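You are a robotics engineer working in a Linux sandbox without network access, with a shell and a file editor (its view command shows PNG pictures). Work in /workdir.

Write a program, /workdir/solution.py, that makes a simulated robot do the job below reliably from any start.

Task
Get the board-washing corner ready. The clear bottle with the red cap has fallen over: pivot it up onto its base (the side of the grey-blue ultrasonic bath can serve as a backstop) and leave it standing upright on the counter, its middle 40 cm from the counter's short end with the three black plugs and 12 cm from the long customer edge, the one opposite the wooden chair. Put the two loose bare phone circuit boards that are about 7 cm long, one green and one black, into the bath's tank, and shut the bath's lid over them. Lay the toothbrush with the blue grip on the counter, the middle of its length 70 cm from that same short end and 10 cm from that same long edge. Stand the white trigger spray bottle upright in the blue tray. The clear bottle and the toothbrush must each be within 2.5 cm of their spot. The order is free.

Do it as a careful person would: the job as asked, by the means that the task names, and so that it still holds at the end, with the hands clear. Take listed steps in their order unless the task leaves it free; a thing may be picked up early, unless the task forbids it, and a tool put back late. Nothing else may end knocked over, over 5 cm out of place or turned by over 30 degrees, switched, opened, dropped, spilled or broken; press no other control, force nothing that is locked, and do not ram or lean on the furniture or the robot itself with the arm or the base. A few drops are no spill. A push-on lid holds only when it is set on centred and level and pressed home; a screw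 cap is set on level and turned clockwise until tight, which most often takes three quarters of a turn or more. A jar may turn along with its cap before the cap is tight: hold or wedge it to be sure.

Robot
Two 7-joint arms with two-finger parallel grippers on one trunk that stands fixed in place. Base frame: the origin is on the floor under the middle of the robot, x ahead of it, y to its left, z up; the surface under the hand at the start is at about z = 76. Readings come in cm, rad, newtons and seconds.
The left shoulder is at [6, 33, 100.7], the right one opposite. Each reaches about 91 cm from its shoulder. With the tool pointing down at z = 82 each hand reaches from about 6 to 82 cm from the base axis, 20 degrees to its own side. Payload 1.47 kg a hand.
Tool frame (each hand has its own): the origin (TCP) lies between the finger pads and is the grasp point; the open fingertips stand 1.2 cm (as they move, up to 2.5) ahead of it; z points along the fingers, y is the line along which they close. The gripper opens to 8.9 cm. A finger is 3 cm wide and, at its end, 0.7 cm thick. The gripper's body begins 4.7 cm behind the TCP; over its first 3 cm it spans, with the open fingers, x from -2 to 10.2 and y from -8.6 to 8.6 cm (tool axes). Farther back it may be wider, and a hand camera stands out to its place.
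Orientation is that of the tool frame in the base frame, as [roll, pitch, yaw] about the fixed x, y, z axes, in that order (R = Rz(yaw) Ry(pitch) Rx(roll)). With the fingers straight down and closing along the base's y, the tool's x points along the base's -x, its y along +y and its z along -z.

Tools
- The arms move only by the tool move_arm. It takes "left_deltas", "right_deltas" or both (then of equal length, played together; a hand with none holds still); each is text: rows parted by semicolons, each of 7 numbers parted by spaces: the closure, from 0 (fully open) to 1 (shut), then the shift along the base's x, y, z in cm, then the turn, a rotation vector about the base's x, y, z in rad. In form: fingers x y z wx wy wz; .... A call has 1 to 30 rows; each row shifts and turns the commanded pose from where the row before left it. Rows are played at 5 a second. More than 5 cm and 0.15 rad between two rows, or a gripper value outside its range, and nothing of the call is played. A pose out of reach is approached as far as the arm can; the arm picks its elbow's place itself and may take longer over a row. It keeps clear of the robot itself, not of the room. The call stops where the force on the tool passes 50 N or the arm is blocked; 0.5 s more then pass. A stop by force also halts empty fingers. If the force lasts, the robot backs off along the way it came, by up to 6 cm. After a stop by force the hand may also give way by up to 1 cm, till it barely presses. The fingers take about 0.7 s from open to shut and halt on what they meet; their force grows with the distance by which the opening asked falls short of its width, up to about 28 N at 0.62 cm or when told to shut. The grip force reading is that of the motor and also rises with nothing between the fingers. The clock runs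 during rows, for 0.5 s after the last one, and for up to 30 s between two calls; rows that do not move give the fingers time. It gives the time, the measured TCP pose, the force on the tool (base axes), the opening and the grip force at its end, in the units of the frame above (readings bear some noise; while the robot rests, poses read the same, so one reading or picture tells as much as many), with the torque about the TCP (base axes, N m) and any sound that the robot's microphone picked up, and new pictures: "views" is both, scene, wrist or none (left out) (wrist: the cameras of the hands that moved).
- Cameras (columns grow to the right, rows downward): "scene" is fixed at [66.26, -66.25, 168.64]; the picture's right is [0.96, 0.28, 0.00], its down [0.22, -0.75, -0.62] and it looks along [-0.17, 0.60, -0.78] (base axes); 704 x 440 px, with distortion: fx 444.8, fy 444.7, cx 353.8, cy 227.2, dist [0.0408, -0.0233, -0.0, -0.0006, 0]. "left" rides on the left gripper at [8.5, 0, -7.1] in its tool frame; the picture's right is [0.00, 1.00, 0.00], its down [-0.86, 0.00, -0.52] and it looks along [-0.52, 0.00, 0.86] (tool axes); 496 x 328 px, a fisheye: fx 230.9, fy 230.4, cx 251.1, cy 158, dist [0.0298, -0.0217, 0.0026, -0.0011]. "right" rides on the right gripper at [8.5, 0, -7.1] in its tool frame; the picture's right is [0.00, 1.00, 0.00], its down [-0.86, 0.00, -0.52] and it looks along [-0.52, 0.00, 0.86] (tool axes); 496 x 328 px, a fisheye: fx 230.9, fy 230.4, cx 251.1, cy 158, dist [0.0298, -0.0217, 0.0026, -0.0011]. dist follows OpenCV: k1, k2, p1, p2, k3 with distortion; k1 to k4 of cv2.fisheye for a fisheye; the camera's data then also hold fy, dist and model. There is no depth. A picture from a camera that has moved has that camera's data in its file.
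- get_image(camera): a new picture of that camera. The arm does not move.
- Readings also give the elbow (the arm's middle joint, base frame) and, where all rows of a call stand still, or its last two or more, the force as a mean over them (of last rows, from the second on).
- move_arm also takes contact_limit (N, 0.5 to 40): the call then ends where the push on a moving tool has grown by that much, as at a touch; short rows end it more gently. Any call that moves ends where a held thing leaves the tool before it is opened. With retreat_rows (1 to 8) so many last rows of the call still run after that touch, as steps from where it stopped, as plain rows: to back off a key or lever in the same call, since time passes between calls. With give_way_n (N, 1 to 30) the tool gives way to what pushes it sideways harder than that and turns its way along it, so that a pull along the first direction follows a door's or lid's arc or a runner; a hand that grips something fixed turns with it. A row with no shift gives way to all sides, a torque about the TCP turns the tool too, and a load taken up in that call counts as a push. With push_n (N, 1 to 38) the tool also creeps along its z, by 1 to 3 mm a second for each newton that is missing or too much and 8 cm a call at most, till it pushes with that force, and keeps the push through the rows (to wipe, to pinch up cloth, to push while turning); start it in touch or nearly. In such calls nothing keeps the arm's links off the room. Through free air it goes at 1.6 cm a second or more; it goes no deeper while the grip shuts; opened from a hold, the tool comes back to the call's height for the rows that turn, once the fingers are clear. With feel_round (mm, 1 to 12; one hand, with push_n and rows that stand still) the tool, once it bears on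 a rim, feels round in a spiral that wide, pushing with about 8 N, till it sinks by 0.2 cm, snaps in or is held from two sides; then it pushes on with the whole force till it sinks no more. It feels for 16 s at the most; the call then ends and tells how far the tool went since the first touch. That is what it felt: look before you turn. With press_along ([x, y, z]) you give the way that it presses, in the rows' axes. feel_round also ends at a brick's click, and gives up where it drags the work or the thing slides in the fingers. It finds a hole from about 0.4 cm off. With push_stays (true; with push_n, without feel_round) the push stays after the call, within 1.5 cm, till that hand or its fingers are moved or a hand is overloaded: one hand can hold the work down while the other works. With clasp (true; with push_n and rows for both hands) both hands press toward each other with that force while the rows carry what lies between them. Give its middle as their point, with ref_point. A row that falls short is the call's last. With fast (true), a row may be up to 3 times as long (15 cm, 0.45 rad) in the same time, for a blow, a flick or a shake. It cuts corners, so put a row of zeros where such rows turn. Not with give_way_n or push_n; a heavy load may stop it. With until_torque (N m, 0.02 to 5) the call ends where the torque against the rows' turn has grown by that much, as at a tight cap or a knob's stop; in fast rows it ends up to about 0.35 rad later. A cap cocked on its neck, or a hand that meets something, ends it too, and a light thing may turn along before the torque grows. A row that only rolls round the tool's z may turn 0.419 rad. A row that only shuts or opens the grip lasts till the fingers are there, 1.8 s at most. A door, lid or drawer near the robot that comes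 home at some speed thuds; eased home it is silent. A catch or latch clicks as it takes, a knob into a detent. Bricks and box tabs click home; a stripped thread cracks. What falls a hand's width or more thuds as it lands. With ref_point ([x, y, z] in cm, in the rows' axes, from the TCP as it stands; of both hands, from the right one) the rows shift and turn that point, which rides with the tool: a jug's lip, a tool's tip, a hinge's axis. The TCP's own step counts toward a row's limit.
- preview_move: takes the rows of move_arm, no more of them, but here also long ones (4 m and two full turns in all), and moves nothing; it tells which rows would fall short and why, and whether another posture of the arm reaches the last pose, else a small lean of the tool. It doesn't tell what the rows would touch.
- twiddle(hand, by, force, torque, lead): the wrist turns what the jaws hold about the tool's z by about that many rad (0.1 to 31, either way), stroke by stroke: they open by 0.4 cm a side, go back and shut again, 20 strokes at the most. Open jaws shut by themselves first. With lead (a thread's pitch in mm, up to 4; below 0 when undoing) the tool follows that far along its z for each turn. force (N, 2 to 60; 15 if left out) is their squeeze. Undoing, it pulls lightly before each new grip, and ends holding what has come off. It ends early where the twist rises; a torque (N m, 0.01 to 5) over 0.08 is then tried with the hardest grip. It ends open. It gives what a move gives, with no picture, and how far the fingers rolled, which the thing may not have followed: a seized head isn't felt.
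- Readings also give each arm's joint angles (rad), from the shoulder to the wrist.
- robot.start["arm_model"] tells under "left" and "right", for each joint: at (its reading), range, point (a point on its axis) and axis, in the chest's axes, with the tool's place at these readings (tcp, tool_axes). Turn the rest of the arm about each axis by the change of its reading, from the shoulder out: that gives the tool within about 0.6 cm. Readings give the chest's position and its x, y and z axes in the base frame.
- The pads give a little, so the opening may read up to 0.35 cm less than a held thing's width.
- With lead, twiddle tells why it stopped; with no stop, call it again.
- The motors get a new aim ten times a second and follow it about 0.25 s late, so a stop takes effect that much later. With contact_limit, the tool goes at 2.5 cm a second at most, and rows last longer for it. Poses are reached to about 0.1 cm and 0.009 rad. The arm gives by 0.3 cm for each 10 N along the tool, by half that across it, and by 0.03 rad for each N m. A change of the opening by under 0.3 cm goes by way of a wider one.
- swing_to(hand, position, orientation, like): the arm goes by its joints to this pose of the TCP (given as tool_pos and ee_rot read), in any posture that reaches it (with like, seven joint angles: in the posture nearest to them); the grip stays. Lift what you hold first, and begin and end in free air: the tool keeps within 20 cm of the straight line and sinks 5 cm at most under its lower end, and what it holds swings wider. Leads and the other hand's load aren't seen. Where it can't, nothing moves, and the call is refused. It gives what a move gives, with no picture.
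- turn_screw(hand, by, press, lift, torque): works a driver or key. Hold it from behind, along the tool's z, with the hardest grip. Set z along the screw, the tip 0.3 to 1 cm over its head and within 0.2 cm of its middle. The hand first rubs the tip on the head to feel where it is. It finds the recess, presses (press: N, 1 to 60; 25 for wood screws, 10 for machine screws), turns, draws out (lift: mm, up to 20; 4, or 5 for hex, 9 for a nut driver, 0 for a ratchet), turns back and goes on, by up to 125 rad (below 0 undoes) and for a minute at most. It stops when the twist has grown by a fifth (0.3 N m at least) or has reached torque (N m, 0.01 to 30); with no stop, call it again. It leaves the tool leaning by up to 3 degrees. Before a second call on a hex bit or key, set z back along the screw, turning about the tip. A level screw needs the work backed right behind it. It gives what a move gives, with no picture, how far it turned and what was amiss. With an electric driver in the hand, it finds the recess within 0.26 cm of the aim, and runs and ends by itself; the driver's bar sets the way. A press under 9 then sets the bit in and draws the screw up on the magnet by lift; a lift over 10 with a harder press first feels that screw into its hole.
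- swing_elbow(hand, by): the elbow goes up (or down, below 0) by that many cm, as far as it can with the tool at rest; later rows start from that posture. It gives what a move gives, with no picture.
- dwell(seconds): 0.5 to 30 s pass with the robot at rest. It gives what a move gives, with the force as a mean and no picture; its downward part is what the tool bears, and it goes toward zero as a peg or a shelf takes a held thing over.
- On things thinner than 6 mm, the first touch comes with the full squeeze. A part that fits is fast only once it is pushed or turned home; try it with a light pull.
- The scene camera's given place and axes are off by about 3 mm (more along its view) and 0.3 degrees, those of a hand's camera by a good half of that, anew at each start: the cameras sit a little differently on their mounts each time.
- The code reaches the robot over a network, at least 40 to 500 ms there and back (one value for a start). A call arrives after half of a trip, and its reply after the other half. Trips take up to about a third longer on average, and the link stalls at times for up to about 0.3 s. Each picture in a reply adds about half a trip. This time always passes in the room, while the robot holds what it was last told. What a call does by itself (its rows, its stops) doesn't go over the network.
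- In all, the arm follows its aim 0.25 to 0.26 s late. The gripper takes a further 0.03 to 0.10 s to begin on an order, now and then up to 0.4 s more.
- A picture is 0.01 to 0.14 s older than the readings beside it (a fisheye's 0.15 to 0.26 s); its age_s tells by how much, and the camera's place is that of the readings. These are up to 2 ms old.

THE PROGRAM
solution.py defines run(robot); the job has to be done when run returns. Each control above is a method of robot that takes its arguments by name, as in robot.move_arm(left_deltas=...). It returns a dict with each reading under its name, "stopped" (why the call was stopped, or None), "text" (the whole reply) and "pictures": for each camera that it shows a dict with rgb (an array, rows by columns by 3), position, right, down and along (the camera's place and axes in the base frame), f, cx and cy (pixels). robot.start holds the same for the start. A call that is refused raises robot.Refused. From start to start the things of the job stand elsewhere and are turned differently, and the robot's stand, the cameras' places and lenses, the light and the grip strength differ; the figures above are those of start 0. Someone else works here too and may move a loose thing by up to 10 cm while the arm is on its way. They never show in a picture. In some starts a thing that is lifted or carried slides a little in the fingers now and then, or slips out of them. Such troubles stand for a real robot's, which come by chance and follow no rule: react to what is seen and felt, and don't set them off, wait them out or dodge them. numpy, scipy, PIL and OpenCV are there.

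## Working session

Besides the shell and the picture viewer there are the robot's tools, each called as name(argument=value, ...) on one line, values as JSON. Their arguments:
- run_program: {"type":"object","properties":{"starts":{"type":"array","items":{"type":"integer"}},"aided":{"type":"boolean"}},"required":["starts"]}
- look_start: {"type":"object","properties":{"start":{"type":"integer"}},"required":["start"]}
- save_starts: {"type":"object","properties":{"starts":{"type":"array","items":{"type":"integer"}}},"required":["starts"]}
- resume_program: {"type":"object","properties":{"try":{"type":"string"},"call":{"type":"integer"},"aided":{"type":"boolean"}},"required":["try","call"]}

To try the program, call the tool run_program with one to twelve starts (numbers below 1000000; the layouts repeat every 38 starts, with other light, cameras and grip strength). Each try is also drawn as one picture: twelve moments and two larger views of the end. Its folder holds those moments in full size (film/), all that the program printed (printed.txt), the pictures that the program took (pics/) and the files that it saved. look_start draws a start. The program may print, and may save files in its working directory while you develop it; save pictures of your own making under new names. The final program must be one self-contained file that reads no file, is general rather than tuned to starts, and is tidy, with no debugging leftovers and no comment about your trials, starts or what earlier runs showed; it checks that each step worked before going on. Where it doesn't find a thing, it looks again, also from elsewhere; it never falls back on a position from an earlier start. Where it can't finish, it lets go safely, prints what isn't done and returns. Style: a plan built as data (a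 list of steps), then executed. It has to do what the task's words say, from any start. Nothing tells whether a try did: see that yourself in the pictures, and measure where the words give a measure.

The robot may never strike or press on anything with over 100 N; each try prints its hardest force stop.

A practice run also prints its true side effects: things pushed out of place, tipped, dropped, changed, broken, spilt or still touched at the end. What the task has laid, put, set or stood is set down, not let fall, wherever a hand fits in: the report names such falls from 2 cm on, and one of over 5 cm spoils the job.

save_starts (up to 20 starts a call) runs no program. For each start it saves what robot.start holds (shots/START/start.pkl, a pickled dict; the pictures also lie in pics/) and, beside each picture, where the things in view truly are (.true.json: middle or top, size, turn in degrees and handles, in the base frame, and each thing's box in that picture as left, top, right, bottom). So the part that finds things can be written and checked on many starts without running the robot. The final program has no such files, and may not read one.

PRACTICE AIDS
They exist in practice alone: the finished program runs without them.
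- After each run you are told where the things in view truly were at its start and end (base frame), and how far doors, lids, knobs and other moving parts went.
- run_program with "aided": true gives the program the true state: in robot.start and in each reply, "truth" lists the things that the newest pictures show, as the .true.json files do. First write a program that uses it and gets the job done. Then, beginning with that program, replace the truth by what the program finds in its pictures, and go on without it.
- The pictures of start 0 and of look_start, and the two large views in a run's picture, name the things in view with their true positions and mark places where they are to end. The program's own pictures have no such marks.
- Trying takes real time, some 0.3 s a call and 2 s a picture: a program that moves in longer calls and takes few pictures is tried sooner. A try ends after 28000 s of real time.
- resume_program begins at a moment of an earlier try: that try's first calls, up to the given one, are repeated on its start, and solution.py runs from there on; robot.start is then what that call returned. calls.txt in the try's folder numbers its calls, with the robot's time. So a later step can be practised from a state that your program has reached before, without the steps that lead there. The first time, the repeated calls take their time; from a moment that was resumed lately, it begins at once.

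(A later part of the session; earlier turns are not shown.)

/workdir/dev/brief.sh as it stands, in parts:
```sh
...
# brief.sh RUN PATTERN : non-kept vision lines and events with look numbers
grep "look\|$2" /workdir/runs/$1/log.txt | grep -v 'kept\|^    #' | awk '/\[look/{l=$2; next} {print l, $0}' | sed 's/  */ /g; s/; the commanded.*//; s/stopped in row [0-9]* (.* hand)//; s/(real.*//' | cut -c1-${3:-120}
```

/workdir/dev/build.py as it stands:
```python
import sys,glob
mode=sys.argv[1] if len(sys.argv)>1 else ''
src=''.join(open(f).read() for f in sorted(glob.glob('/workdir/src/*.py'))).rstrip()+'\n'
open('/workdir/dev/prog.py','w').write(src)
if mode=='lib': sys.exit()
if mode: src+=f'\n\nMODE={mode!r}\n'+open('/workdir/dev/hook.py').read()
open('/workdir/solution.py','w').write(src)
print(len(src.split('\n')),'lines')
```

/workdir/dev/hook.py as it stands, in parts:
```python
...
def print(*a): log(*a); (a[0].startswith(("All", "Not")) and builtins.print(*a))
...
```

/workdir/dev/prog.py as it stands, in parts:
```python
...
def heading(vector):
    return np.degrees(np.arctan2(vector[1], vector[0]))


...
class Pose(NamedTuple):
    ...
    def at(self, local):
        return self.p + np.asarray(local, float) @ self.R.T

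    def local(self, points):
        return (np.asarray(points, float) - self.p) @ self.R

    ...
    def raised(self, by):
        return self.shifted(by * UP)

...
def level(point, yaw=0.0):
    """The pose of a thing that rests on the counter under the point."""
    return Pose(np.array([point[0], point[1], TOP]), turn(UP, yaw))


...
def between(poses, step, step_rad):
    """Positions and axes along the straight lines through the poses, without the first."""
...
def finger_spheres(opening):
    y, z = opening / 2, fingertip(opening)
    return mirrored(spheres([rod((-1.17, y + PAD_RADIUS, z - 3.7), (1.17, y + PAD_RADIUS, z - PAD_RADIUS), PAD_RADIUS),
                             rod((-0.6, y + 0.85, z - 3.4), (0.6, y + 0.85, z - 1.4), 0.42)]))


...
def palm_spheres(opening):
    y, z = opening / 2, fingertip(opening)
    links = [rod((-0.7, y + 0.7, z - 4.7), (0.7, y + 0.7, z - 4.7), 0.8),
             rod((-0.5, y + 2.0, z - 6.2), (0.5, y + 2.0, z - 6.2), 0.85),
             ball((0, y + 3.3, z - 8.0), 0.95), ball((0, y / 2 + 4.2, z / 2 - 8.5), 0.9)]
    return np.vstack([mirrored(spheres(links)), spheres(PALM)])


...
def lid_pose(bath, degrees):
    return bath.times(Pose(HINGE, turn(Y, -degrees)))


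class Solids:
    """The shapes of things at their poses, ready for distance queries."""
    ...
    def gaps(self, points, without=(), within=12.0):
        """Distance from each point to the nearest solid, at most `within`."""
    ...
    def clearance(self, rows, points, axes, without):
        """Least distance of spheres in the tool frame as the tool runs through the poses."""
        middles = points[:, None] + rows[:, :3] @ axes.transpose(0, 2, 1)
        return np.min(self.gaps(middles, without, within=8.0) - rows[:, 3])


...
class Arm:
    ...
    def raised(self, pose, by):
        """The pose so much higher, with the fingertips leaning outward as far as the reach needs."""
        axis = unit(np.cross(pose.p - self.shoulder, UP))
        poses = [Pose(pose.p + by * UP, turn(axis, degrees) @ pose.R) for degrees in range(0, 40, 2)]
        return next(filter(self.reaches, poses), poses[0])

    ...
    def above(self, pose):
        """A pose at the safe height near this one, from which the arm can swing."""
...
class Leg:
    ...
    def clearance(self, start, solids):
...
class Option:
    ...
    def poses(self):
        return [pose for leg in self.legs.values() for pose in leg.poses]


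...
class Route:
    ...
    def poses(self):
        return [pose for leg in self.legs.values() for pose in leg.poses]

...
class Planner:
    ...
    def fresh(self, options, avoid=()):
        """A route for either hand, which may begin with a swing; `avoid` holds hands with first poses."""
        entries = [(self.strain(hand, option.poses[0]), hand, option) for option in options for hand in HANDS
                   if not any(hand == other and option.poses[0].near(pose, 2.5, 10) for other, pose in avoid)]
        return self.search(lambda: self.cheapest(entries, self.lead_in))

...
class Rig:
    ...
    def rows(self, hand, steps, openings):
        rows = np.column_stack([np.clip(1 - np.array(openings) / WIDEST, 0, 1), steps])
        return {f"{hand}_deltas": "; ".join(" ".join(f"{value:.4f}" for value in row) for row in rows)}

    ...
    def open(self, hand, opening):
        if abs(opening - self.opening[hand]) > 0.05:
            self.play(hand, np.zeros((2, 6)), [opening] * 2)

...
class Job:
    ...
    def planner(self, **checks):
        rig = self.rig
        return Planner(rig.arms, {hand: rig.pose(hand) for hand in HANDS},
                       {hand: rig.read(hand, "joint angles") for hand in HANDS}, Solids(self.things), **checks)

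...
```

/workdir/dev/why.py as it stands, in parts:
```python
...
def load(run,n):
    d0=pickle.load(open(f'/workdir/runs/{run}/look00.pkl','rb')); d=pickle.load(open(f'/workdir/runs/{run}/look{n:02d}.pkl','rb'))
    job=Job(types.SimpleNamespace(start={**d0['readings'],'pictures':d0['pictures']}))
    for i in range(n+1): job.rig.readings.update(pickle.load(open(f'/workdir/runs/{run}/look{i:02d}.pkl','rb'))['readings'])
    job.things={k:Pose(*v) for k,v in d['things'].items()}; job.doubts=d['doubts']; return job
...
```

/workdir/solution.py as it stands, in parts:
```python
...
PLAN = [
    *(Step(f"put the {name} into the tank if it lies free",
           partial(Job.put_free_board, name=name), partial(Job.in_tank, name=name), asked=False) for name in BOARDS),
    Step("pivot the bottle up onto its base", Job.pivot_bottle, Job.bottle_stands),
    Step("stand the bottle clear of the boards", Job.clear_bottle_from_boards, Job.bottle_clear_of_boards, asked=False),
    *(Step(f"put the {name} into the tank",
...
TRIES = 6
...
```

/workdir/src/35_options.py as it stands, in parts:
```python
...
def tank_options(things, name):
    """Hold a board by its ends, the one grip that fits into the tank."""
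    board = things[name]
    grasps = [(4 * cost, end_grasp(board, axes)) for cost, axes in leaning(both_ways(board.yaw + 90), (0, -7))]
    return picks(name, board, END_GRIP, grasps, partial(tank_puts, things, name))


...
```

run_program(starts=[430,431,432,433,434,435,436,437,438,439,440,441])

```text
start 430: the program ran to its end; ended at 541 s after 224 calls; force stops 0; side effects: none; picture: runs/046_start430/film.png
truly, at the start (base frame, cm): bath fluid bottle middle [57.8, 24.9, 79.2], turned 90.0 degrees; customer side top [52.5, -23.0, 76.0], turned 90.0 degrees; corroded green phone board middle [42.5, 39.9, 76.1], turned 109.0 degrees; ultrasonic tank top [73.5, 25.0, 81.3], turned 90.0 degrees; corroded black phone board middle [62.5, 32.0, 76.1], turned -115.0 degrees; bath lid middle [67.2, 25.0, 91.7], turned to 100.0 degrees (shut 0.0, open 100.0); board brush middle [77.5, -10.0, 76.8], turned 82.0 degrees; alcohol spray middle [58.7, -50.5, 89.5], turned 90.0 degrees; blue parts tray top [62.0, -7.0, 76.3], turned 90.0 degrees; blue parts tray middle [62.0, -7.0, 76.8], turned 90.0 degrees; lid middle [48.6, 24.9, 79.1], turned 90.0 degrees
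truly, at the end (base frame, cm): bath fluid bottle middle [52.1, 16.8, 85.9], turned 5.0 degrees; customer side top [52.5, -23.0, 76.0], turned 90.0 degrees; ultrasonic tank top [73.5, 25.0, 81.3], turned 90.0 degrees; bath lid middle [74.0, 25.0, 86.3], turned to -0.0 degrees (shut 0.0, open 100.0); board brush middle [50.2, -13.0, 76.8], turned 103.0 degrees; alcohol spray middle [62.4, -7.1, 89.9], turned 93.0 degrees; blue parts tray top [62.0, -7.0, 76.3], turned 90.0 degrees
truly, parts that move: bath lid turns from 0 (shut) to 100 (open) degrees: 100 at the start, -0 to 100 on the way, -0 at the end; alcohol spray trigger turns from 0 (shut) to 20 (open) degrees: -0 at the start, -0 to -0 on the way, -0 at the end; bath start key slides from 0 (shut) to 2 (open) mm: -0 at the start, -0 to -0 on the way, -0 at the end; warmer key slides from 0 (shut) to 2 (open) mm: -0 at the start, -0 to -0 on the way, -0 at the end; tweezer leg turns from 0 (shut) to 3 (open) degrees: -0 at the start, -0 to -0 on the way, -0 at the end
put the green board into the tank if it lies free: the left arm stopped in row 10 (left hand): the held thing left the tool; the commanded pose is now the measured one
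put the black board into the tank if it lies free: no free way to handle the black board was found
All steps are done.

start 431: the program ran to its end; ended at 557 s after 190 calls; force stops 0; side effects: sonic bath tipped; sonic bath was pushed out of place; picture: runs/046_start431/film.png
truly, at the start (base frame, cm): bath fluid bottle middle [52.8, 19.9, 79.2], turned 90.0 degrees; customer side top [47.5, -28.0, 76.0], turned 90.0 degrees; corroded green phone board middle [41.3, 31.4, 76.1], turned -75.0 degrees; ultrasonic tank top [68.5, 20.0, 81.3], turned 90.0 degrees; corroded black phone board middle [55.8, 27.3, 76.1], turned 22.0 degrees; bath lid middle [62.2, 20.0, 91.7], turned to 100.0 degrees (shut 0.0, open 100.0); board brush middle [72.5, -15.0, 76.8], turned 82.0 degrees; alcohol spray middle [55.5, -60.1, 89.5], turned -88.0 degrees; blue parts tray top [56.3, -15.7, 76.3], turned 87.0 degrees; lid middle [43.6, 19.9, 79.1], turned 90.0 degrees
truly, at the end (base frame, cm): bath fluid bottle middle [47.0, 11.6, 85.9], turned -157.0 degrees; customer side top [47.5, -28.0, 76.0], turned 90.0 degrees; corroded green phone board middle [69.1, 18.7, 77.6], turned -88.0 degrees; corroded black phone board middle [69.1, 19.4, 86.5], turned -88.0 degrees; bath lid middle [64.5, 19.5, 81.1], turned to 25.5 degrees (shut 0.0, open 100.0); board brush middle [45.2, -18.5, 76.8], turned 82.0 degrees; alcohol spray middle [55.7, -15.1, 89.9], turned -95.0 degrees; blue parts tray top [56.3, -15.7, 76.3], turned 87.0 degrees
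truly, parts that move: bath lid turns from 0 (shut) to 100 (open) degrees: 100 at the start, 25.1 to 100 on the way, 25.5 at the end; alcohol spray trigger turns from 0 (shut) to 20 (open) degrees: -0 at the start, -0 to -0 on the way, -0 at the end; bath start key slides from 0 (shut) to 2 (open) mm: -0 at the start, -0 to -0 on the way, -0 at the end; warmer key slides from 0 (shut) to 2 (open) mm: -0 at the start, -0 to -0 on the way, -0 at the end; tweezer leg turns from 0 (shut) to 3 (open) degrees: -0 at the start, -0 to -0 on the way, -0 at the end
put the black board into the tank if it lies free: the black board slipped from the fingers
put the black board into the tank if it lies free: the black board has fallen into the tank
All steps are done.

start 432: the program ran to its end; ended at 629 s after 208 calls; force stops 0; side effects: none; picture: runs/046_start432/film.png
truly, at the start (base frame, cm): bath fluid bottle middle [52.2, 19.9, 79.3], turned 89.0 degrees; customer side top [47.5, -28.0, 76.0], turned 90.0 degrees; corroded green phone board middle [58.5, 21.3, 76.2], turned -104.0 degrees; ultrasonic tank top [68.5, 20.0, 81.3], turned 90.0 degrees; corroded black phone board middle [54.6, 41.5, 76.1], turned -178.0 degrees; bath lid middle [62.2, 20.0, 91.7], turned to 100.0 degrees (shut 0.0, open 100.0); board brush middle [72.5, -15.0, 76.8], turned 82.0 degrees; alcohol spray middle [43.6, -46.2, 89.5], turned 80.0 degrees; blue parts tray top [55.3, -12.4, 76.3], turned 74.0 degrees; lid middle [43.1, 20.0, 78.8], turned 89.0 degrees; alcohol spray trigger middle [42.9, -49.8, 98.5], turned to -0.0 degrees (shut 0.0, open 20.0); ultrasonic bath middle [68.5, 17.3, 80.9], turned 90.0 degrees; blue parts tray middle [55.3,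 -12.4, 76.8], turned 74.0 degrees; bath start key middle [71.1, 9.3, 83.1], slid to -0.0 (shut 0.0, open 0.2); ultrasonic bath plug middle [67.0, 45.9, 87.5], turned 0.0 degrees; ultrasonic bath cord middle [67.4, 38.7, 78.0]
truly, at the end (base frame, cm): bath fluid bottle middle [47.2, 12.0, 85.9], turned -155.0 degrees; customer side top [47.5, -28.0, 76.0], turned 90.0 degrees; bath lid middle [69.0, 20.0, 86.3], turned to -0.0 degrees (shut 0.0, open 100.0); board brush middle [45.2, -18.2, 76.8], turned 102.0 degrees; alcohol spray middle [55.0, -12.6, 89.9], turned 71.0 degrees; blue parts tray top [55.3, -12.4, 76.3], turned 74.0 degrees
truly, parts that move: bath lid turns from 0 (shut) to 100 (open) degrees: 100 at the start, -0 to 100 on the way, -0 at the end; alcohol spray trigger turns from 0 (shut) to 20 (open) degrees: -0 at the start, -0 to -0 on the way, -0 at the end; bath start key slides from 0 (shut) to 2 (open) mm: -0 at the start, -0 to -0 on the way, -0 at the end; warmer key slides from 0 (shut) to 2 (open) mm: -0 at the start, -0 to -0 on the way, -0 at the end; tweezer leg turns from 0 (shut) to 3 (open) degrees: -0 at the start, -0 to -0 on the way, -0 at the end
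put the green board into the tank if it lies free: the green board is not in sight yet
put the black board into the tank if it lies free: the black board slipped from the fingers
put the black board into the tank if it lies free: the black board has fallen into the tank
All steps are done.

start 433: the program ran to its end; ended at 571 s after 221 calls; force stops 0; side effects: none; picture: runs/046_start433/film.png
truly, at the start (base frame, cm): bath fluid bottle middle [52.8, 24.9, 79.2], turned 90.0 degrees; customer side top [47.5, -23.0, 76.0], turned 90.0 degrees; corroded green phone board middle [41.7, 42.4, 76.1], turned 1.0 degrees; ultrasonic tank top [68.5, 25.0, 81.3], turned 90.0 degrees; corroded black phone board middle [44.3, 28.6, 76.1], turned -128.0 degrees; bath lid middle [62.2, 25.0, 91.7], turned to 100.0 degrees (shut 0.0, open 100.0); board brush middle [72.5, -10.0, 76.8], turned 82.0 degrees; alcohol spray middle [47.8, -39.0, 89.5], turned 102.0 degrees; blue parts tray top [54.9, -17.0, 76.3], turned -91.0 degrees; lid middle [43.6, 24.9, 79.1], turned 90.0 degrees; alcohol spray trigger middle [48.5, -42.6, 98.5], turned to -0.0 degrees (shut 0.0, open 20.0); ultrasonic bath plug middle [67.0, 50.9, 87.5], turned 0.0 degrees; blue parts tray middle [54.9, -17.0, 76.8], turned -91.0 degrees
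truly, at the end (base frame, cm): bath fluid bottle middle [46.8, 17.2, 85.9], turned 4.0 degrees; customer side top [47.5, -23.0, 76.0], turned 90.0 degrees; ultrasonic tank top [68.5, 25.0, 81.3], turned 90.0 degrees; bath lid middle [69.0, 25.0, 86.3], turned to -0.0 degrees (shut 0.0, open 100.0); board brush middle [44.8, -12.8, 76.8], turned 82.0 degrees; alcohol spray middle [55.2, -17.4, 89.9], turned 87.0 degrees; blue parts tray top [54.9, -17.0, 76.3], turned -91.0 degrees
truly, parts that move: bath lid turns from 0 (shut) to 100 (open) degrees: 100 at the start, -0 to 100 on the way, -0 at the end; alcohol spray trigger turns from 0 (shut) to 20 (open) degrees: -0 at the start, -0 to -0 on the way, -0 at the end; bath start key slides from 0 (shut) to 2 (open) mm: -0 at the start, -0 to -0 on the way, -0 at the end; warmer key slides from 0 (shut) to 2 (open) mm: -0 at the start, -0 to -0 on the way, -0 at the end; tweezer leg turns from 0 (shut) to 3 (open) degrees: -0 at the start, -0 to -0 on the way, -0 at the end
put the green board into the tank if it lies free: the fingers did not get hold of the green board
put the black board into the tank if it lies free: no free way to handle the black board was found
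put the black board into the tank: the black board slipped from the fingers
put the black board into the tank: the black board has fallen into the tank
All steps are done.

start 434: the program ran to its end; ended at 386 s after 175 calls; force stops 0; side effects: none; picture: runs/046_start434/film.png
truly, at the start (base frame, cm): bath fluid bottle middle [57.9, 18.4, 79.2], turned 89.0 degrees; customer side top [52.5, -28.0, 76.0], turned 90.0 degrees; corroded green phone board middle [49.6, 25.7, 76.1], turned -11.0 degrees; ultrasonic tank top [73.6, 20.0, 81.3], turned 90.0 degrees; corroded black phone board middle [41.9, 32.9, 76.1], turned 82.0 degrees; bath lid middle [67.3, 20.0, 91.7], turned to 100.0 degrees (shut 0.0, open 100.0); board brush middle [77.5, -15.0, 76.8], turned 82.0 degrees; alcohol spray middle [43.1, -50.1, 89.5], turned 84.0 degrees; blue parts tray top [60.0, -15.0, 76.3], turned 99.0 degrees; lid middle [48.7, 18.6, 79.1], turned 89.0 degrees
truly, at the end (base frame, cm): bath fluid bottle middle [52.4, 11.7, 85.9], turned -27.0 degrees; customer side top [52.5, -28.0, 76.0], turned 90.0 degrees; ultrasonic tank top [73.6, 20.0, 81.3], turned 90.0 degrees; bath lid middle [74.0, 20.0, 86.3], turned to -0.0 degrees (shut 0.0, open 100.0); board brush middle [50.2, -18.3, 76.8], turned 82.0 degrees; alcohol spray middle [60.2, -15.4, 89.9], turned 96.0 degrees; blue parts tray top [60.0, -15.0, 76.3], turned 99.0 degrees
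truly, parts that move: bath lid turns from 0 (shut) to 100 (open) degrees: 100 at the start, -0 to 100 on the way, -0 at the end; alcohol spray trigger turns from 0 (shut) to 20 (open) degrees: -0 at the start, -0 to -0 on the way, -0 at the end; bath start key slides from 0 (shut) to 2 (open) mm: -0 at the start, -0 to -0 on the way, -0 at the end; warmer key slides from 0 (shut) to 2 (open) mm: -0 at the start, -0 to -0 on the way, -0 at the end; tweezer leg turns from 0 (shut) to 3 (open) degrees: -0 at the start, -0 to -0 on the way, -0 at the end
put the black board into the tank if it lies free: the fingers did not get hold of the black board
All steps are done.

start 435: the program ran to its end; ended at 472 s after 194 calls; force stops 0; side effects: none; picture: runs/046_start435/film.png
truly, at the start (base frame, cm): bath fluid bottle middle [52.8, 19.9, 79.2], turned 90.0 degrees; customer side top [47.5, -28.0, 76.0], turned 90.0 degrees; corroded green phone board middle [38.1, 31.6, 76.1], turned 6.0 degrees; ultrasonic tank top [68.5, 20.0, 81.3], turned 90.0 degrees; corroded black phone board middle [47.8, 33.6, 76.1], turned -51.0 degrees; bath lid middle [62.2, 20.0, 91.7], turned to 100.0 degrees (shut 0.0, open 100.0); board brush middle [72.5, -15.0, 76.8], turned 82.0 degrees; alcohol spray middle [49.2, -70.7, 89.5], turned -167.0 degrees; blue parts tray top [56.2, -14.8, 76.3], turned 87.0 degrees; lid middle [43.6, 19.9, 79.1], turned 90.0 degrees; blue parts tray middle [56.2, -14.8, 76.8], turned 87.0 degrees; black phone battery middle [66.0, -12.5, 76.3], turned 86.0 degrees; blue phone battery middle [66.5, -2.5, 76.3], turned 104.0 degrees
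truly, at the end (base frame, cm): bath fluid bottle middle [47.5, 12.0, 85.9], turned 4.0 degrees; customer side top [47.5, -28.0, 76.0], turned 90.0 degrees; bath lid middle [69.0, 20.0, 86.3], turned to -0.0 degrees (shut 0.0, open 100.0); board brush middle [45.6, -18.1, 76.8], turned 82.0 degrees; alcohol spray middle [56.5, -15.2, 89.9], turned 82.0 degrees; blue parts tray top [56.3, -14.6, 76.3], turned 87.0 degrees
truly, parts that move: bath lid turns from 0 (shut) to 100 (open) degrees: 100 at the start, -0 to 100 on the way, -0 at the end; alcohol spray trigger turns from 0 (shut) to 20 (open) degrees: -0 at the start, -0 to -0 on the way, -0 at the end; bath start key slides from 0 (shut) to 2 (open) mm: -0 at the start, -0 to -0 on the way, -0 at the end; warmer key slides from 0 (shut) to 2 (open) mm: -0 at the start, -0 to -0 on the way, -0 at the end; tweezer leg turns from 0 (shut) to 3 (open) degrees: -0 at the start, -0 to -0 on the way, -0 at the end; fan key slides from 0 (shut) to 2 (open) mm: -0 at the start, -0 to -0 on the way, -0 at the end
put the black board into the tank if it lies free: the fingers did not get hold of the black board
put the black board into the tank if it lies free: the left arm stopped in row 7 (left hand): the held thing left the tool; the commanded pose is now the measured one
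All steps are done.

start 436: the program ran to its end; ended at 414 s after 183 calls; force stops 0; side effects: none; picture: runs/046_start436/film.png
truly, at the start (base frame, cm): bath fluid bottle middle [57.8, 19.9, 79.2], turned 90.0 degrees; customer side top [52.5, -28.0, 76.0], turned 90.0 degrees; corroded green phone board middle [51.1, 28.6, 76.1], turned 23.0 degrees; ultrasonic tank top [73.5, 20.0, 81.3], turned 90.0 degrees; corroded black phone board middle [63.9, 40.4, 76.1], turned -112.0 degrees; bath lid middle [67.2, 20.0, 91.7], turned to 100.0 degrees (shut 0.0, open 100.0); board brush middle [77.5, -15.0, 76.8], turned 82.0 degrees; alcohol spray middle [44.9, -51.0, 89.5], turned -30.0 degrees; blue parts tray top [62.0, -12.0, 76.3], turned 90.0 degrees; lid middle [48.6, 19.9, 79.1], turned 90.0 degrees; alcohol spray trigger middle [41.7, -49.1, 98.5], turned to -0.0 degrees (shut 0.0, open 20.0); ultrasonic bath middle [73.5, 17.3, 80.9], turned 90.0 degrees; bath start key middle [76.1, 9.3, 83.1], slid to -0.0 (shut 0.0, open 0.2); ultrasonic bath plug middle [72.0, 45.9, 87.5], turned 0.0 degrees; blue parts tray middle [62.0, -12.0, 76.8], turned 90.0 degrees
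truly, at the end (base frame, cm): bath fluid bottle middle [52.2, 11.9, 85.9], turned 4.0 degrees; customer side top [52.5, -28.0, 76.0], turned 90.0 degrees; bath lid middle [73.9, 20.0, 86.3], turned to -0.0 degrees (shut 0.0, open 100.0); board brush middle [50.0, -18.4, 76.8], turned 83.0 degrees; alcohol spray middle [61.9, -11.9, 89.9], turned -88.0 degrees; blue parts tray top [62.0, -12.0, 76.3], turned 90.0 degrees
truly, parts that move: bath lid turns from 0 (shut) to 100 (open) degrees: 100 at the start, -0 to 100 on the way, -0 at the end; alcohol spray trigger turns from 0 (shut) to 20 (open) degrees: -0 at the start, -0 to -0 on the way, -0 at the end; bath start key slides from 0 (shut) to 2 (open) mm: -0 at the start, -0 to -0 on the way, -0 at the end; warmer key slides from 0 (shut) to 2 (open) mm: -0 at the start, -0 to -0 on the way, -0 at the end; tweezer leg turns from 0 (shut) to 3 (open) degrees: -0 at the start, -0 to -0 on the way, -0 at the end
put the black board into the tank if it lies free: no free way to handle the black board was found
All steps are done.

start 437: the program ran to its end; ended at 379 s after 170 calls; force stops 0; side effects: none; picture: runs/046_start437/film.png
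truly, at the start (base frame, cm): bath fluid bottle middle [57.8, 19.9, 79.2], turned 90.0 degrees; customer side top [52.5, -28.0, 76.0], turned 90.0 degrees; corroded green phone board middle [53.9, 33.1, 76.1], turned 160.0 degrees; ultrasonic tank top [73.5, 20.0, 81.3], turned 90.0 degrees; corroded black phone board middle [43.0, 28.6, 76.1], turned -144.0 degrees; bath lid middle [67.2, 20.0, 91.7], turned to 100.0 degrees (shut 0.0, open 100.0); board brush middle [77.5, -15.0, 76.8], turned 82.0 degrees; alcohol spray middle [44.1, -39.0, 89.5], turned -61.0 degrees; blue parts tray top [60.0, -24.8, 76.3], turned -87.0 degrees; alcohol spray trigger middle [42.3, -35.8, 98.5], turned to -0.0 degrees (shut 0.0, open 20.0); lid middle [48.6, 19.9, 79.1], turned 90.0 degrees
truly, at the end (base frame, cm): bath fluid bottle middle [52.3, 11.4, 85.9], turned 5.0 degrees; customer side top [52.5, -28.0, 76.0], turned 90.0 degrees; bath lid middle [74.0, 20.0, 86.3], turned to -0.0 degrees (shut 0.0, open 100.0); board brush middle [50.6, -18.4, 76.8], turned 82.0 degrees; alcohol spray middle [60.1, -25.6, 89.9], turned 95.0 degrees; blue parts tray top [60.0, -24.8, 76.3], turned -87.0 degrees
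truly, parts that move: bath lid turns from 0 (shut) to 100 (open) degrees: 100 at the start, -0 to 100 on the way, -0 at the end; alcohol spray trigger turns from 0 (shut) to 20 (open) degrees: -0 at the start, -0 to -0 on the way, -0 at the end; bath start key slides from 0 (shut) to 2 (open) mm: -0 at the start, -0 to -0 on the way, -0 at the end; warmer key slides from 0 (shut) to 2 (open) mm: -0 at the start, -0 to -0 on the way, -0 at the end; tweezer leg turns from 0 (shut) to 3 (open) degrees: -0 at the start, -0 to -0 on the way, -0 at the end
All steps are done.

start 438: the program ran to its end; ended at 470 s after 186 calls; force stops 0; side effects: none; picture: runs/046_start438/film.png
truly, at the start (base frame, cm): bath fluid bottle middle [57.5, 19.8, 79.5], turned 90.0 degrees; customer side top [52.5, -28.0, 76.0], turned 90.0 degrees; ultrasonic tank top [73.5, 20.0, 81.3], turned 90.0 degrees; corroded black phone board middle [56.3, 27.4, 76.1], turned -163.0 degrees; bath lid middle [67.2, 20.0, 91.7], turned to 100.0 degrees (shut 0.0, open 100.0); board brush middle [77.5, -15.0, 76.8], turned 82.0 degrees; alcohol spray middle [52.9, -49.6, 89.5], turned -175.0 degrees; blue parts tray top [61.5, -3.3, 76.3], turned -96.0 degrees; lid middle [48.3, 19.9, 79.5], turned 90.0 degrees; blue parts tray middle [61.5, -3.3, 76.8], turned -96.0 degrees; ultrasonic bath middle [73.5, 17.3, 80.9], turned 90.0 degrees; alcohol spray trigger middle [56.5, -49.3, 98.5], turned to -0.0 degrees (shut 0.0, open 20.0); ultrasonic bath plug middle [72.0, 45.9, 87.5], turned 0.0 degrees; bath start key middle [76.1, 9.3, 83.1], slid to -0.0 (shut 0.0, open 0.2)
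truly, at the end (base frame, cm): bath fluid bottle middle [52.0, 12.0, 85.9], turned -156.0 degrees; customer side top [52.5, -28.0, 76.0], turned 90.0 degrees; bath lid middle [74.0, 20.0, 86.3], turned to -0.0 degrees (shut 0.0, open 100.0); board brush middle [50.3, -18.7, 76.8], turned 82.0 degrees; alcohol spray middle [62.2, -3.7, 89.9], turned 83.0 degrees; blue parts tray top [61.5, -3.3, 76.3], turned -96.0 degrees
truly, parts that move: bath lid turns from 0 (shut) to 100 (open) degrees: 100 at the start, -0 to 100 on the way, -0 at the end; alcohol spray trigger turns from 0 (shut) to 20 (open) degrees: -0 at the start, -0 to -0 on the way, -0 at the end; bath start key slides from 0 (shut) to 2 (open) mm: -0 at the start, -0 to -0 on the way, -0 at the end; warmer key slides from 0 (shut) to 2 (open) mm: -0 at the start, -0 to -0 on the way, -0 at the end; tweezer leg turns from 0 (shut) to 3 (open) degrees: -0 at the start, -0 to -0 on the way, -0 at the end
put the green board into the tank if it lies free: the green board is not in sight yet
All steps are done.

start 439: the program ran to its end; ended at 370 s after 161 calls; force stops 0; side effects: none; picture: runs/046_start439/film.png
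truly, at the start (base frame, cm): bath fluid bottle middle [57.8, 19.9, 79.2], turned 90.0 degrees; customer side top [52.5, -28.0, 76.0], turned 90.0 degrees; corroded green phone board middle [62.0, 33.3, 76.1], turned 155.0 degrees; ultrasonic tank top [73.5, 20.0, 81.3], turned 90.0 degrees; corroded black phone board middle [48.9, 41.8, 76.1], turned -164.0 degrees; bath lid middle [67.2, 20.0, 91.7], turned to 100.0 degrees (shut 0.0, open 100.0); board brush middle [77.5, -15.0, 76.8], turned 82.0 degrees; alcohol spray middle [51.1, -41.3, 89.5], turned 115.0 degrees; blue parts tray top [62.0, -18.0, 76.3], turned 86.0 degrees; lid middle [48.6, 19.9, 79.1], turned 90.0 degrees; alcohol spray trigger middle [52.6, -44.7, 98.5], turned to -0.0 degrees (shut 0.0, open 20.0); ultrasonic bath plug middle [72.0, 45.9, 87.5], turned 0.0 degrees; ultrasonic bath middle [73.5, 17.2, 80.9], turned 90.0 degrees
truly, at the end (base frame, cm): bath fluid bottle middle [52.1, 12.0, 85.9], turned 5.0 degrees; customer side top [52.5, -28.0, 76.0], turned 90.0 degrees; bath lid middle [74.0, 20.0, 86.3], turned to -0.0 degrees (shut 0.0, open 100.0); board brush middle [50.2, -17.7, 76.8], turned 82.0 degrees; alcohol spray middle [62.0, -18.6, 89.9], turned 89.0 degrees; blue parts tray top [62.0, -18.0, 76.3], turned 86.0 degrees
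truly, parts that move: bath lid turns from 0 (shut) to 100 (open) degrees: 100 at the start, -0 to 100 on the way, -0 at the end; alcohol spray trigger turns from 0 (shut) to 20 (open) degrees: -0 at the start, -0 to -0 on the way, -0 at the end; bath start key slides from 0 (shut) to 2 (open) mm: -0 at the start, -0 to -0 on the way, -0 at the end; warmer key slides from 0 (shut) to 2 (open) mm: -0 at the start, -0 to -0 on the way, -0 at the end; tweezer leg turns from 0 (shut) to 3 (open) degrees: -0 at the start, -0 to -0 on the way, -0 at the end
All steps are done.

start 440: the program ran to its end; ended at 533 s after 220 calls; force stops 0; side effects: none; picture: runs/046_start440/film.png
truly, at the start (base frame, cm): bath fluid bottle middle [57.8, 14.9, 79.2], turned 90.0 degrees; customer side top [52.5, -33.0, 76.0], turned 90.0 degrees; corroded green phone board middle [53.3, 27.3, 76.1], turned -39.0 degrees; ultrasonic tank top [73.5, 15.0, 81.3], turned 90.0 degrees; corroded black phone board middle [64.5, 26.8, 76.1], turned -93.0 degrees; bath lid middle [67.2, 15.0, 91.7], turned to 100.0 degrees (shut 0.0, open 100.0); board brush middle [77.5, -20.0, 76.8], turned 82.0 degrees; alcohol spray middle [63.1, -67.7, 89.5], turned 128.0 degrees; blue parts tray top [60.8, -25.3, 76.3], turned -100.0 degrees; lid middle [48.6, 14.9, 79.1], turned 90.0 degrees
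truly, at the end (base frame, cm): bath fluid bottle middle [52.6, 6.7, 85.9], turned -151.0 degrees; customer side top [52.5, -33.0, 76.0], turned 90.0 degrees; ultrasonic tank top [73.5, 15.0, 81.3], turned 90.0 degrees; bath lid middle [73.9, 15.0, 86.3], turned to -0.0 degrees (shut 0.0, open 100.0); board brush middle [50.0, -23.1, 76.8], turned 82.0 degrees; alcohol spray middle [60.4, -25.6, 89.9], turned 80.0 degrees; blue parts tray top [60.8, -25.3, 76.3], turned -100.0 degrees
truly, parts that move: bath lid turns from 0 (shut) to 100 (open) degrees: 100 at the start, -0 to 100 on the way, -0 at the end; bath start key slides from 0 (shut) to 2 (open) mm: -0 at the start, -0 to -0 on the way, -0 at the end; alcohol spray trigger turns from 0 (shut) to 20 (open) degrees: -0 at the start, -0 to -0 on the way, -0 at the end; warmer key slides from 0 (shut) to 2 (open) mm: -0 at the start, -0 to -0 on the way, -0 at the end; tweezer leg turns from 0 (shut) to 3 (open) degrees: -0 at the start, -0 to -0 on the way, -0 at the end; fan key slides from 0 (shut) to 2 (open) mm: -0 at the start, -0 to -0 on the way, -0 at the end
put the black board into the tank if it lies free: no free way to handle the black board was found
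put the black board into the tank: the left arm stopped in row 8 (left hand): the held thing left the tool; the commanded pose is now the measured one
put the black board into the tank: the black board has fallen into the tank
All steps are done.

start 441: the program ran to its end; ended at 422 s after 183 calls; force stops 0; side effects: none; picture: runs/046_start441/film.png
truly, at the start (base frame, cm): bath fluid bottle middle [52.7, 19.8, 79.2], turned 90.0 degrees; customer side top [47.5, -28.0, 76.0], turned 90.0 degrees; corroded green phone board middle [45.3, 19.8, 76.1], turned -159.0 degrees; ultrasonic tank top [68.6, 20.0, 81.3], turned 90.0 degrees; corroded black phone board middle [55.0, 28.0, 76.1], turned -80.0 degrees; bath lid middle [62.3, 20.1, 91.7], turned to 99.7 degrees (shut 0.0, open 100.0); board brush middle [72.5, -15.0, 76.8], turned 82.0 degrees; alcohol spray middle [40.8, -70.5, 89.5], turned 140.0 degrees; blue parts tray top [53.9, -23.4, 76.3], turned -92.0 degrees; lid middle [43.6, 19.8, 79.1], turned 90.0 degrees; blue parts tray middle [53.9, -23.4, 76.8], turned -92.0 degrees; ultrasonic bath middle [68.6, 17.3, 80.9], turned 90.0 degrees
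truly, at the end (base frame, cm): bath fluid bottle middle [46.9, 11.8, 85.9], turned -157.0 degrees; customer side top [47.5, -28.0, 76.0], turned 90.0 degrees; bath lid middle [69.1, 20.0, 86.3], turned to -0.0 degrees (shut 0.0, open 100.0); board brush middle [45.1, -18.0, 76.8], turned 82.0 degrees; alcohol spray middle [53.3, -22.8, 89.9], turned -95.0 degrees; blue parts tray top [53.9, -23.4, 76.3], turned -92.0 degrees
truly, parts that move: bath lid turns from 0 (shut) to 100 (open) degrees: 99.7 at the start, -0 to 99.7 on the way, -0 at the end; alcohol spray trigger turns from 0 (shut) to 20 (open) degrees: -0 at the start, -0 to -0 on the way, -0 at the end; bath start key slides from 0 (shut) to 2 (open) mm: -0 at the start, -0 to -0 on the way, -0 at the end; warmer key slides from 0 (shut) to 2 (open) mm: -0 at the start, -0 to -0 on the way, -0 at the end; tweezer leg turns from 0 (shut) to 3 (open) degrees: -0 at the start, -0 to -0 on the way, -0 at the end; fan key slides from 0 (shut) to 2 (open) mm: -0 at the start, -0 to -0 on the way, -0 at the end
put the green board into the tank if it lies free: the green board is not in sight yet
put the black board into the tank if it lies free: no free way to handle the black board was found
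All steps are done.
```

```bash
cd /workdir && ls runs/046_start431/pics | grep "_[lr].*png" | tr '\n' ' '; ls runs/046_start431/film; python3 - <<'E'
from PIL import Image, ImageDraw
import glob,os
fs=sorted(glob.glob('runs/046_start431/pics/*_[lr]*.png'))
fs=[f for f in fs if int(os.path.basename(f)[:3])>30]
fs=fs[:4]+fs[-18:-6]
W=Image.new('RGB',(372*4,246*4))
for i,f in enumerate(fs):
    im=Image.open(f).convert('RGB').resize((372,246)); ImageDraw.Draw(im).text((3,3),os.path.basename(f),fill='yellow'); W.paste(im,(372*(i%4),246*(i//4)))
W.save('v/a.png')
E
```

```text
000_left.png 000_right.png 005_left.png 009_right.png 012_right.png 017_left.png 030_left.png 036_left.png 041_left.png 055_left.png 066_left.png 068_left.png 071_left.png 073_left.png 075_left.png 077_left.png 081_right.png 083_right.png 085_right.png 087_right.png 091_left.png 096_left.png 098_left.png 130_left.png 132_left.png 142_left.png 147_left.png 150_left.png 158_left.png 163_right.png 171_right.png 176_right.png 179_right.png 181_right.png 183_right.png 187_right.png 203_right.png 209_right.png 212_right.png 00_0s.png
01_52s.png
02_97s.png
03_134s.png
04_171s.png
05_241s.png
06_305s.png
07_400s.png
08_442s.png
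09_471s.png
10_530s.png
11_557s.png
```

View /workdir/v/a.png

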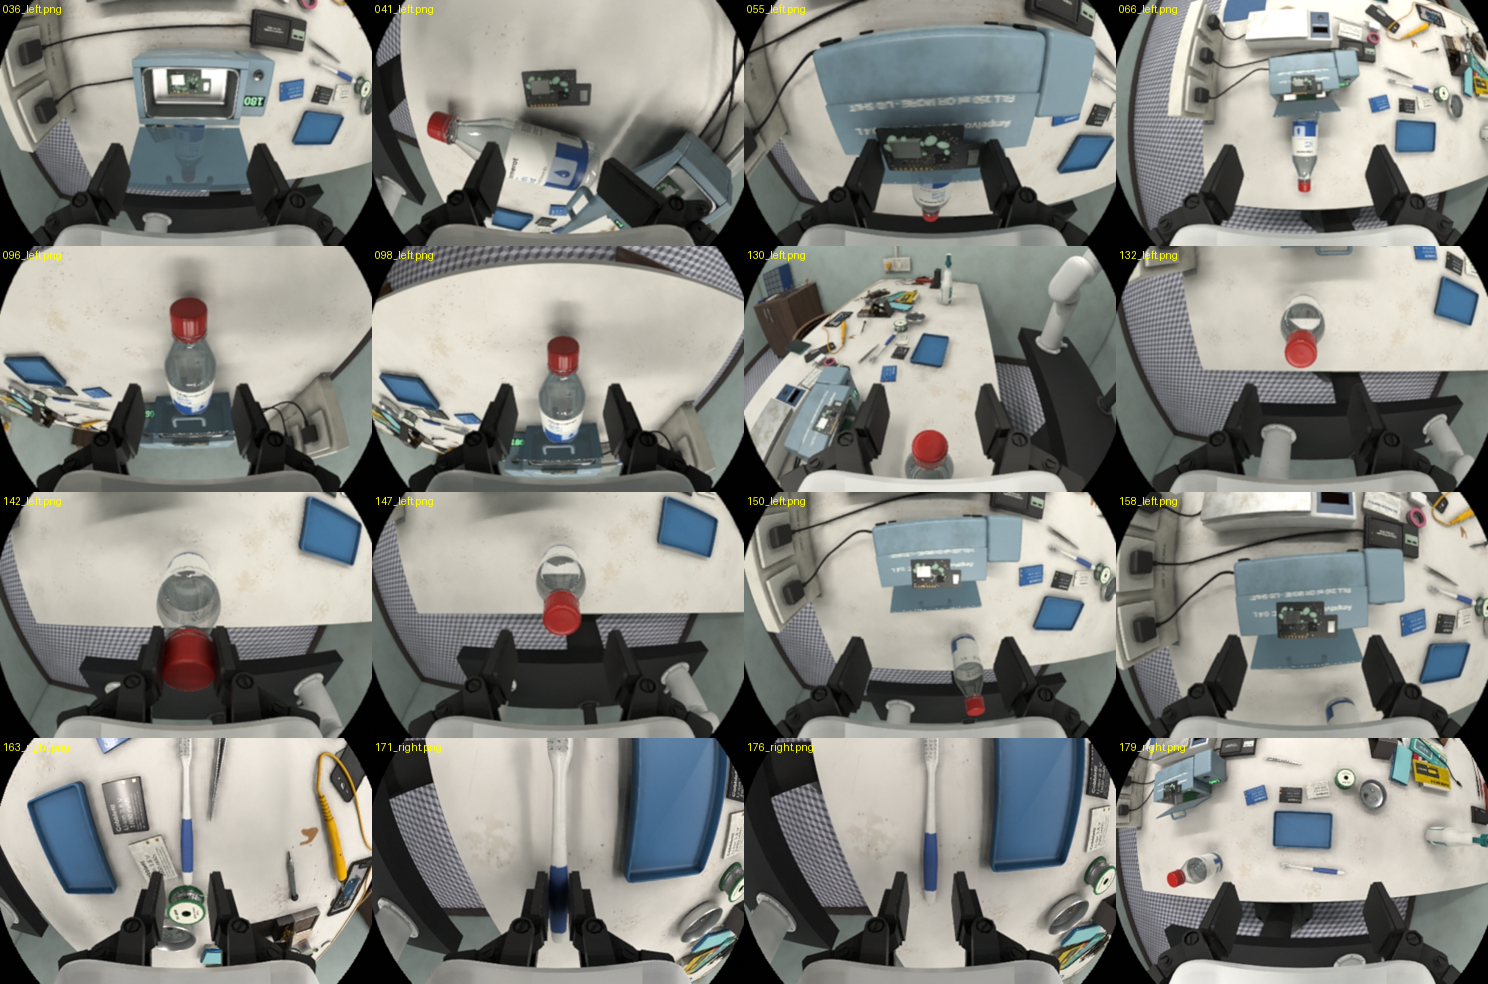

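```bash
cd /workdir && cp solution.py dev/solution_046.py && sed -n 34,56p runs/046_start431/calls.txt | tr '\n' ';'; python3 dev/build.py dev-boards; cat >> solution.py <<'E'
PLAN[:] = PLAN[:2]; TRIES = 1
E
```

```text
34 112.1 s move_arm;35 116.2 s move_arm;36 118.5 s move_arm;37 120.6 s move_arm;38 123.8 s move_arm;39 126.7 s move_arm;40 128.6 s move_arm;41 130.3 s move_arm;42 132.5 s move_arm;43 133.6 s move_arm;44 138.6 s move_arm;45 140.4 s move_arm;46 142.2 s move_arm;47 143.8 s move_arm;48 146.5 s move_arm;49 148.2 s swing_to;50 149.2 s move_arm;51 150.7 s move_arm;52 151.8 s move_arm;53 159.7 s move_arm;54 160.8 s move_arm;55 169.4 s move_arm;56 170.5 s move_arm;2057 lines
```

run_program(starts=[431], aided=true)

```text
start 431: the program ran to its end; ended at 108 s after 31 calls; force stops 1, the hardest at 50 N; side effects: sonic bath was pushed out of place; bath lid is still touched; picture: runs/047_start431/film.png
truly, at the start (base frame, cm): bath fluid bottle middle [52.8, 19.9, 79.2], turned 90.0 degrees; customer side top [47.5, -28.0, 76.0], turned 90.0 degrees; corroded green phone board middle [41.3, 31.4, 76.1], turned -75.0 degrees; ultrasonic tank top [68.5, 20.0, 81.3], turned 90.0 degrees; corroded black phone board middle [55.8, 27.3, 76.1], turned 22.0 degrees; bath lid middle [62.2, 20.0, 91.7], turned to 100.0 degrees (shut 0.0, open 100.0); board brush middle [72.5, -15.0, 76.8], turned 82.0 degrees; alcohol spray middle [55.5, -60.1, 89.5], turned -88.0 degrees; blue parts tray top [56.3, -15.7, 76.3], turned 87.0 degrees; lid middle [43.6, 19.9, 79.1], turned 90.0 degrees
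truly, at the end (base frame, cm): bath fluid bottle middle [52.7, 19.9, 79.2], turned 89.0 degrees; customer side top [47.5, -28.0, 76.0], turned 90.0 degrees; corroded green phone board middle [70.6, 18.5, 82.5], turned -94.0 degrees; ultrasonic tank top [72.0, 18.3, 83.0], turned 86.0 degrees; corroded black phone board middle [55.8, 27.3, 76.1], turned 22.0 degrees; bath lid middle [61.5, 19.1, 89.1], turned to 100.0 degrees (shut 0.0, open 100.0); board brush middle [72.5, -15.0, 76.8], turned 82.0 degrees; alcohol spray middle [55.5, -60.1, 89.5], turned -88.0 degrees; blue parts tray top [56.3, -15.7, 76.3], turned 87.0 degrees; lid middle [43.6, 20.0, 79.1], turned 89.0 degrees; ultrasonic bath cord middle [70.9, 36.8, 79.6]; ultrasonic bath plug middle [67.0, 45.9, 87.5], turned 0.0 degrees; ultrasonic bath middle [72.0, 15.5, 82.7], turned 86.0 degrees; battery charger cord middle [77.7, 29.9, 77.2]; bath start key middle [72.7, 7.6, 86.1], slid to -0.0 (shut 0.0, open 0.2); battery charger plug middle [77.5, 45.9, 87.5], turned 0.0 degrees
truly, parts that move: bath lid turns from 0 (shut) to 100 (open) degrees: 100 at the start, 100 to 100 on the way, 100 at the end; alcohol spray trigger turns from 0 (shut) to 20 (open) degrees: -0 at the start, -0 to -0 on the way, -0 at the end; bath start key slides from 0 (shut) to 2 (open) mm: -0 at the start, -0 to -0 on the way, -0 at the end; warmer key slides from 0 (shut) to 2 (open) mm: -0 at the start, -0 to -0 on the way, -0 at the end
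All steps are done.
```

```bash
cd /workdir && n=$(grep -n "== put the black" runs/047_start431/log.txt | head -1 | cut -d: -f1); grep "bath" runs/047_start431/log.txt | head -8 | cut -c1-120; sed -n "$n,\$p" runs/047_start431/log.txt | grep -v "track tray\|track sprayer\|track brush\|detect sprayer\|detect brush" | sed 's/; the commanded.*//' | cut -c1-200 | head -40
```

```text
== find the counter and the bath (real 0 s)
      detect bath m0.13 sh1.00 d1.45 [68.6 19.5 76. ] 2 err [ 0.1 -0.5  0. ] 2 stale 4.0s
      track bath m0.02 sh0.68 d1.20 [69.2 19.7 76. ] 1 err [ 0.7 -0.3  0. ] 1 stale 0.6s
      track bath m0.08 sh1.00 d1.05 [68.7 20.3 76. ] 1 err [0.2 0.3 0. ] 1 stale 0.7s
      track bath kept [68.7 20.3 76. ] 1 err [0.2 0.3 0. ] 1 stale 0.1s
      track bath kept [68.7 20.3 76. ] 1 err [0.2 0.3 0. ] 1 stale 0.0s
      track bath m0.10 sh0.68 d0.55 [69.  19.9 76. ] 0 err [ 0.5 -0.1  0. ] 0 stale 0.4s
      track bath m0.13 sh1.00 d0.52 [68.9 19.9 76. ] 1 err [ 0.4 -0.1  0. ] 1 stale 0.7s
== put the black board into the tank if it lies free (real 158 s)
    #29 mo l t103 [57.06, 22.71, 114.01] F [0.1, -0.5, 1.2] q [-0.4  0.2  0.7  1.3 -0.2  1.7  0.3] w 8.51 lim   
    #30 sw l t106 [56.2, 26.81, 114.04] F [0.9, -0.2, 0.1] q [ 0.8  0.1 -0.9  1.5  0.2  1.6  1.9] w 8.51 lim   
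    #31 mo l t108 [56.85, 27.15, 91.71] F [-1.9, -0.3, 1.2] q [ 0.8  0.2 -0.8  2.   0.3  0.9  1.8] w 7.9 lim  stopped in row 10 (left hand): the force on the tool passed its limit at 50 N (the reading
put the black board into the tank if it lies free: the left arm stopped in row 10 (left hand): the force on the tool passed its limit at 50 N (the readings are from after the stop)
== inspect the work (real 170 s)
== draw the arms back (real 170 s)
All steps are done.
```

```bash
cd /workdir && ls runs/047_start431/*.pkl | tail -2; cat > dev/c431.py <<'E'
import sys; sys.path.insert(0,'/workdir/dev')
from why import *
job=load('047_start431',int(sys.argv[1])); T=job.things; name='black board'
T['bath']=level((68.9,19.9),1); T['lid']=lid_pose(T['bath'],100); T['green board']=T['bath'].raised(5.3)
r=job.planner().fresh(tank_options(T,name)); arm=job.rig.arms[r.hand]
print(r.hand,r.swing,r.poses[0].p,r.poses[0].R[:,2],heading(r.poses[0].R[:,0]),T[name].p,T[name].yaw)
true=lid_pose(level((68.5,20),0),100)
for lab,lid in (('believed',T['lid']),('true',true)):
    S=Solids({'lid':lid}); st=arm.above(r.poses[0]); print(lab,end=' ')
    for k,leg in r.legs.items():
        print(k,round(leg.clearance(st,S),2),end='; '); st=leg.poses[-1]
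    print('at look',round(r.legs['look'].clearance(r.poses[0],S),2))
pts,ax=between([arm.above(r.poses[0]),r.poses[0],r.poses[1]],1.5,.1); rows=np.vstack([finger_spheres(8.55),palm_spheres(8.55)])
for p,a in zip(pts,ax):
    g=S.gaps(p+rows[:,:3]@a.T)-rows[:,3]; i=g.argmin()
    if g[i]<2: print(p,round(g[i],2),rows[i],'lid corner in tool',Pose(p,a).local(true.at((10.4,7.8,0.05))))
E
python3 dev/c431.py 6
```

```text
runs/047_start431/look05.pkl
runs/047_start431/look06.pkl
left [ 0.89  0.13 -0.9   1.45  0.22  1.56  1.91] [56.21 26.8  86.5 ] [ 0.04 -0.11 -0.99] 109.6875 [56.08 27.16 76.  ] 19.687500000000007
believed look 0.05; reach 0.43; lift 0.28; carry 0.63; lower 1.05; leave 1.16; at look 0.53
true look -0.29; reach 0.12; lift -0.01; carry 0.33; lower 1.42; leave 1.53; at look 0.2
[56.21 26.8  98.08] 0.59 [-1.17  4.66  0.99  0.38] lid corner in tool [-0.6   5.27  1.83]
[56.21 26.8  96.63] -0.12 [-1.17  4.66  0.99  0.38] lid corner in tool [-0.78  5.27  0.4 ]
[56.21 26.8  95.19] -0.2 [-0.6   5.12 -0.03  0.42] lid corner in tool [-0.96  5.27 -1.04]
[56.21 26.8  93.74] -0.06 [-1.17  4.66 -2.33  0.38] lid corner in tool [-1.13  5.27 -2.48]
[56.21 26.8  92.29] -0.29 [-0.7   4.98 -3.33  0.8 ] lid corner in tool [-1.31  5.27 -3.91]
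[56.21 26.8  90.84] -0.11 [-0.7   4.98 -3.33  0.8 ] lid corner in tool [-1.49  5.27 -5.35]
[56.21 26.8  89.4 ] 0.08 [-1.1  4.2 -5.7  1. ] lid corner in tool [-1.66  5.27 -6.79]
[56.21 26.8  87.95] 0.12 [-1.1  4.2 -7.5  1. ] lid corner in tool [-1.84  5.27 -8.22]
[56.21 26.8  86.5 ] 0.2 [-1.1  4.2 -9.3  1. ] lid corner in tool [-2.01  5.27 -9.66]
[56.21 26.8  85.22] 0.12 [-5.35  1.7  -8.65  0.35] lid corner in tool [ -2.17   5.27 -10.93]
[56.21 26.8  83.93] 0.29 [ -5.35   1.7  -10.15   0.35] lid corner in tool [ -2.33   5.27 -12.21]
[56.21 26.8  82.64] 0.44 [ -5.35   1.7  -10.15   0.35] lid corner in tool [ -2.48   5.27 -13.49]
[56.21 26.8  81.36] 0.52 [ -5.35   1.7  -11.65   0.35] lid corner in tool [ -2.64   5.27 -14.76]
[56.21 26.8  80.07] 0.93 [ -1.1   2.2 -13.5   2.6] lid corner in tool [ -2.8    5.27 -16.04]
[56.21 26.8  78.79] 1.16 [ -1.1   2.2 -13.5   2.6] lid corner in tool [ -2.95   5.27 -17.31]
[56.21 26.8  77.5 ] 1.38 [ -1.1   2.2 -13.5   2.6] lid corner in tool [ -3.11   5.27 -18.59]
```

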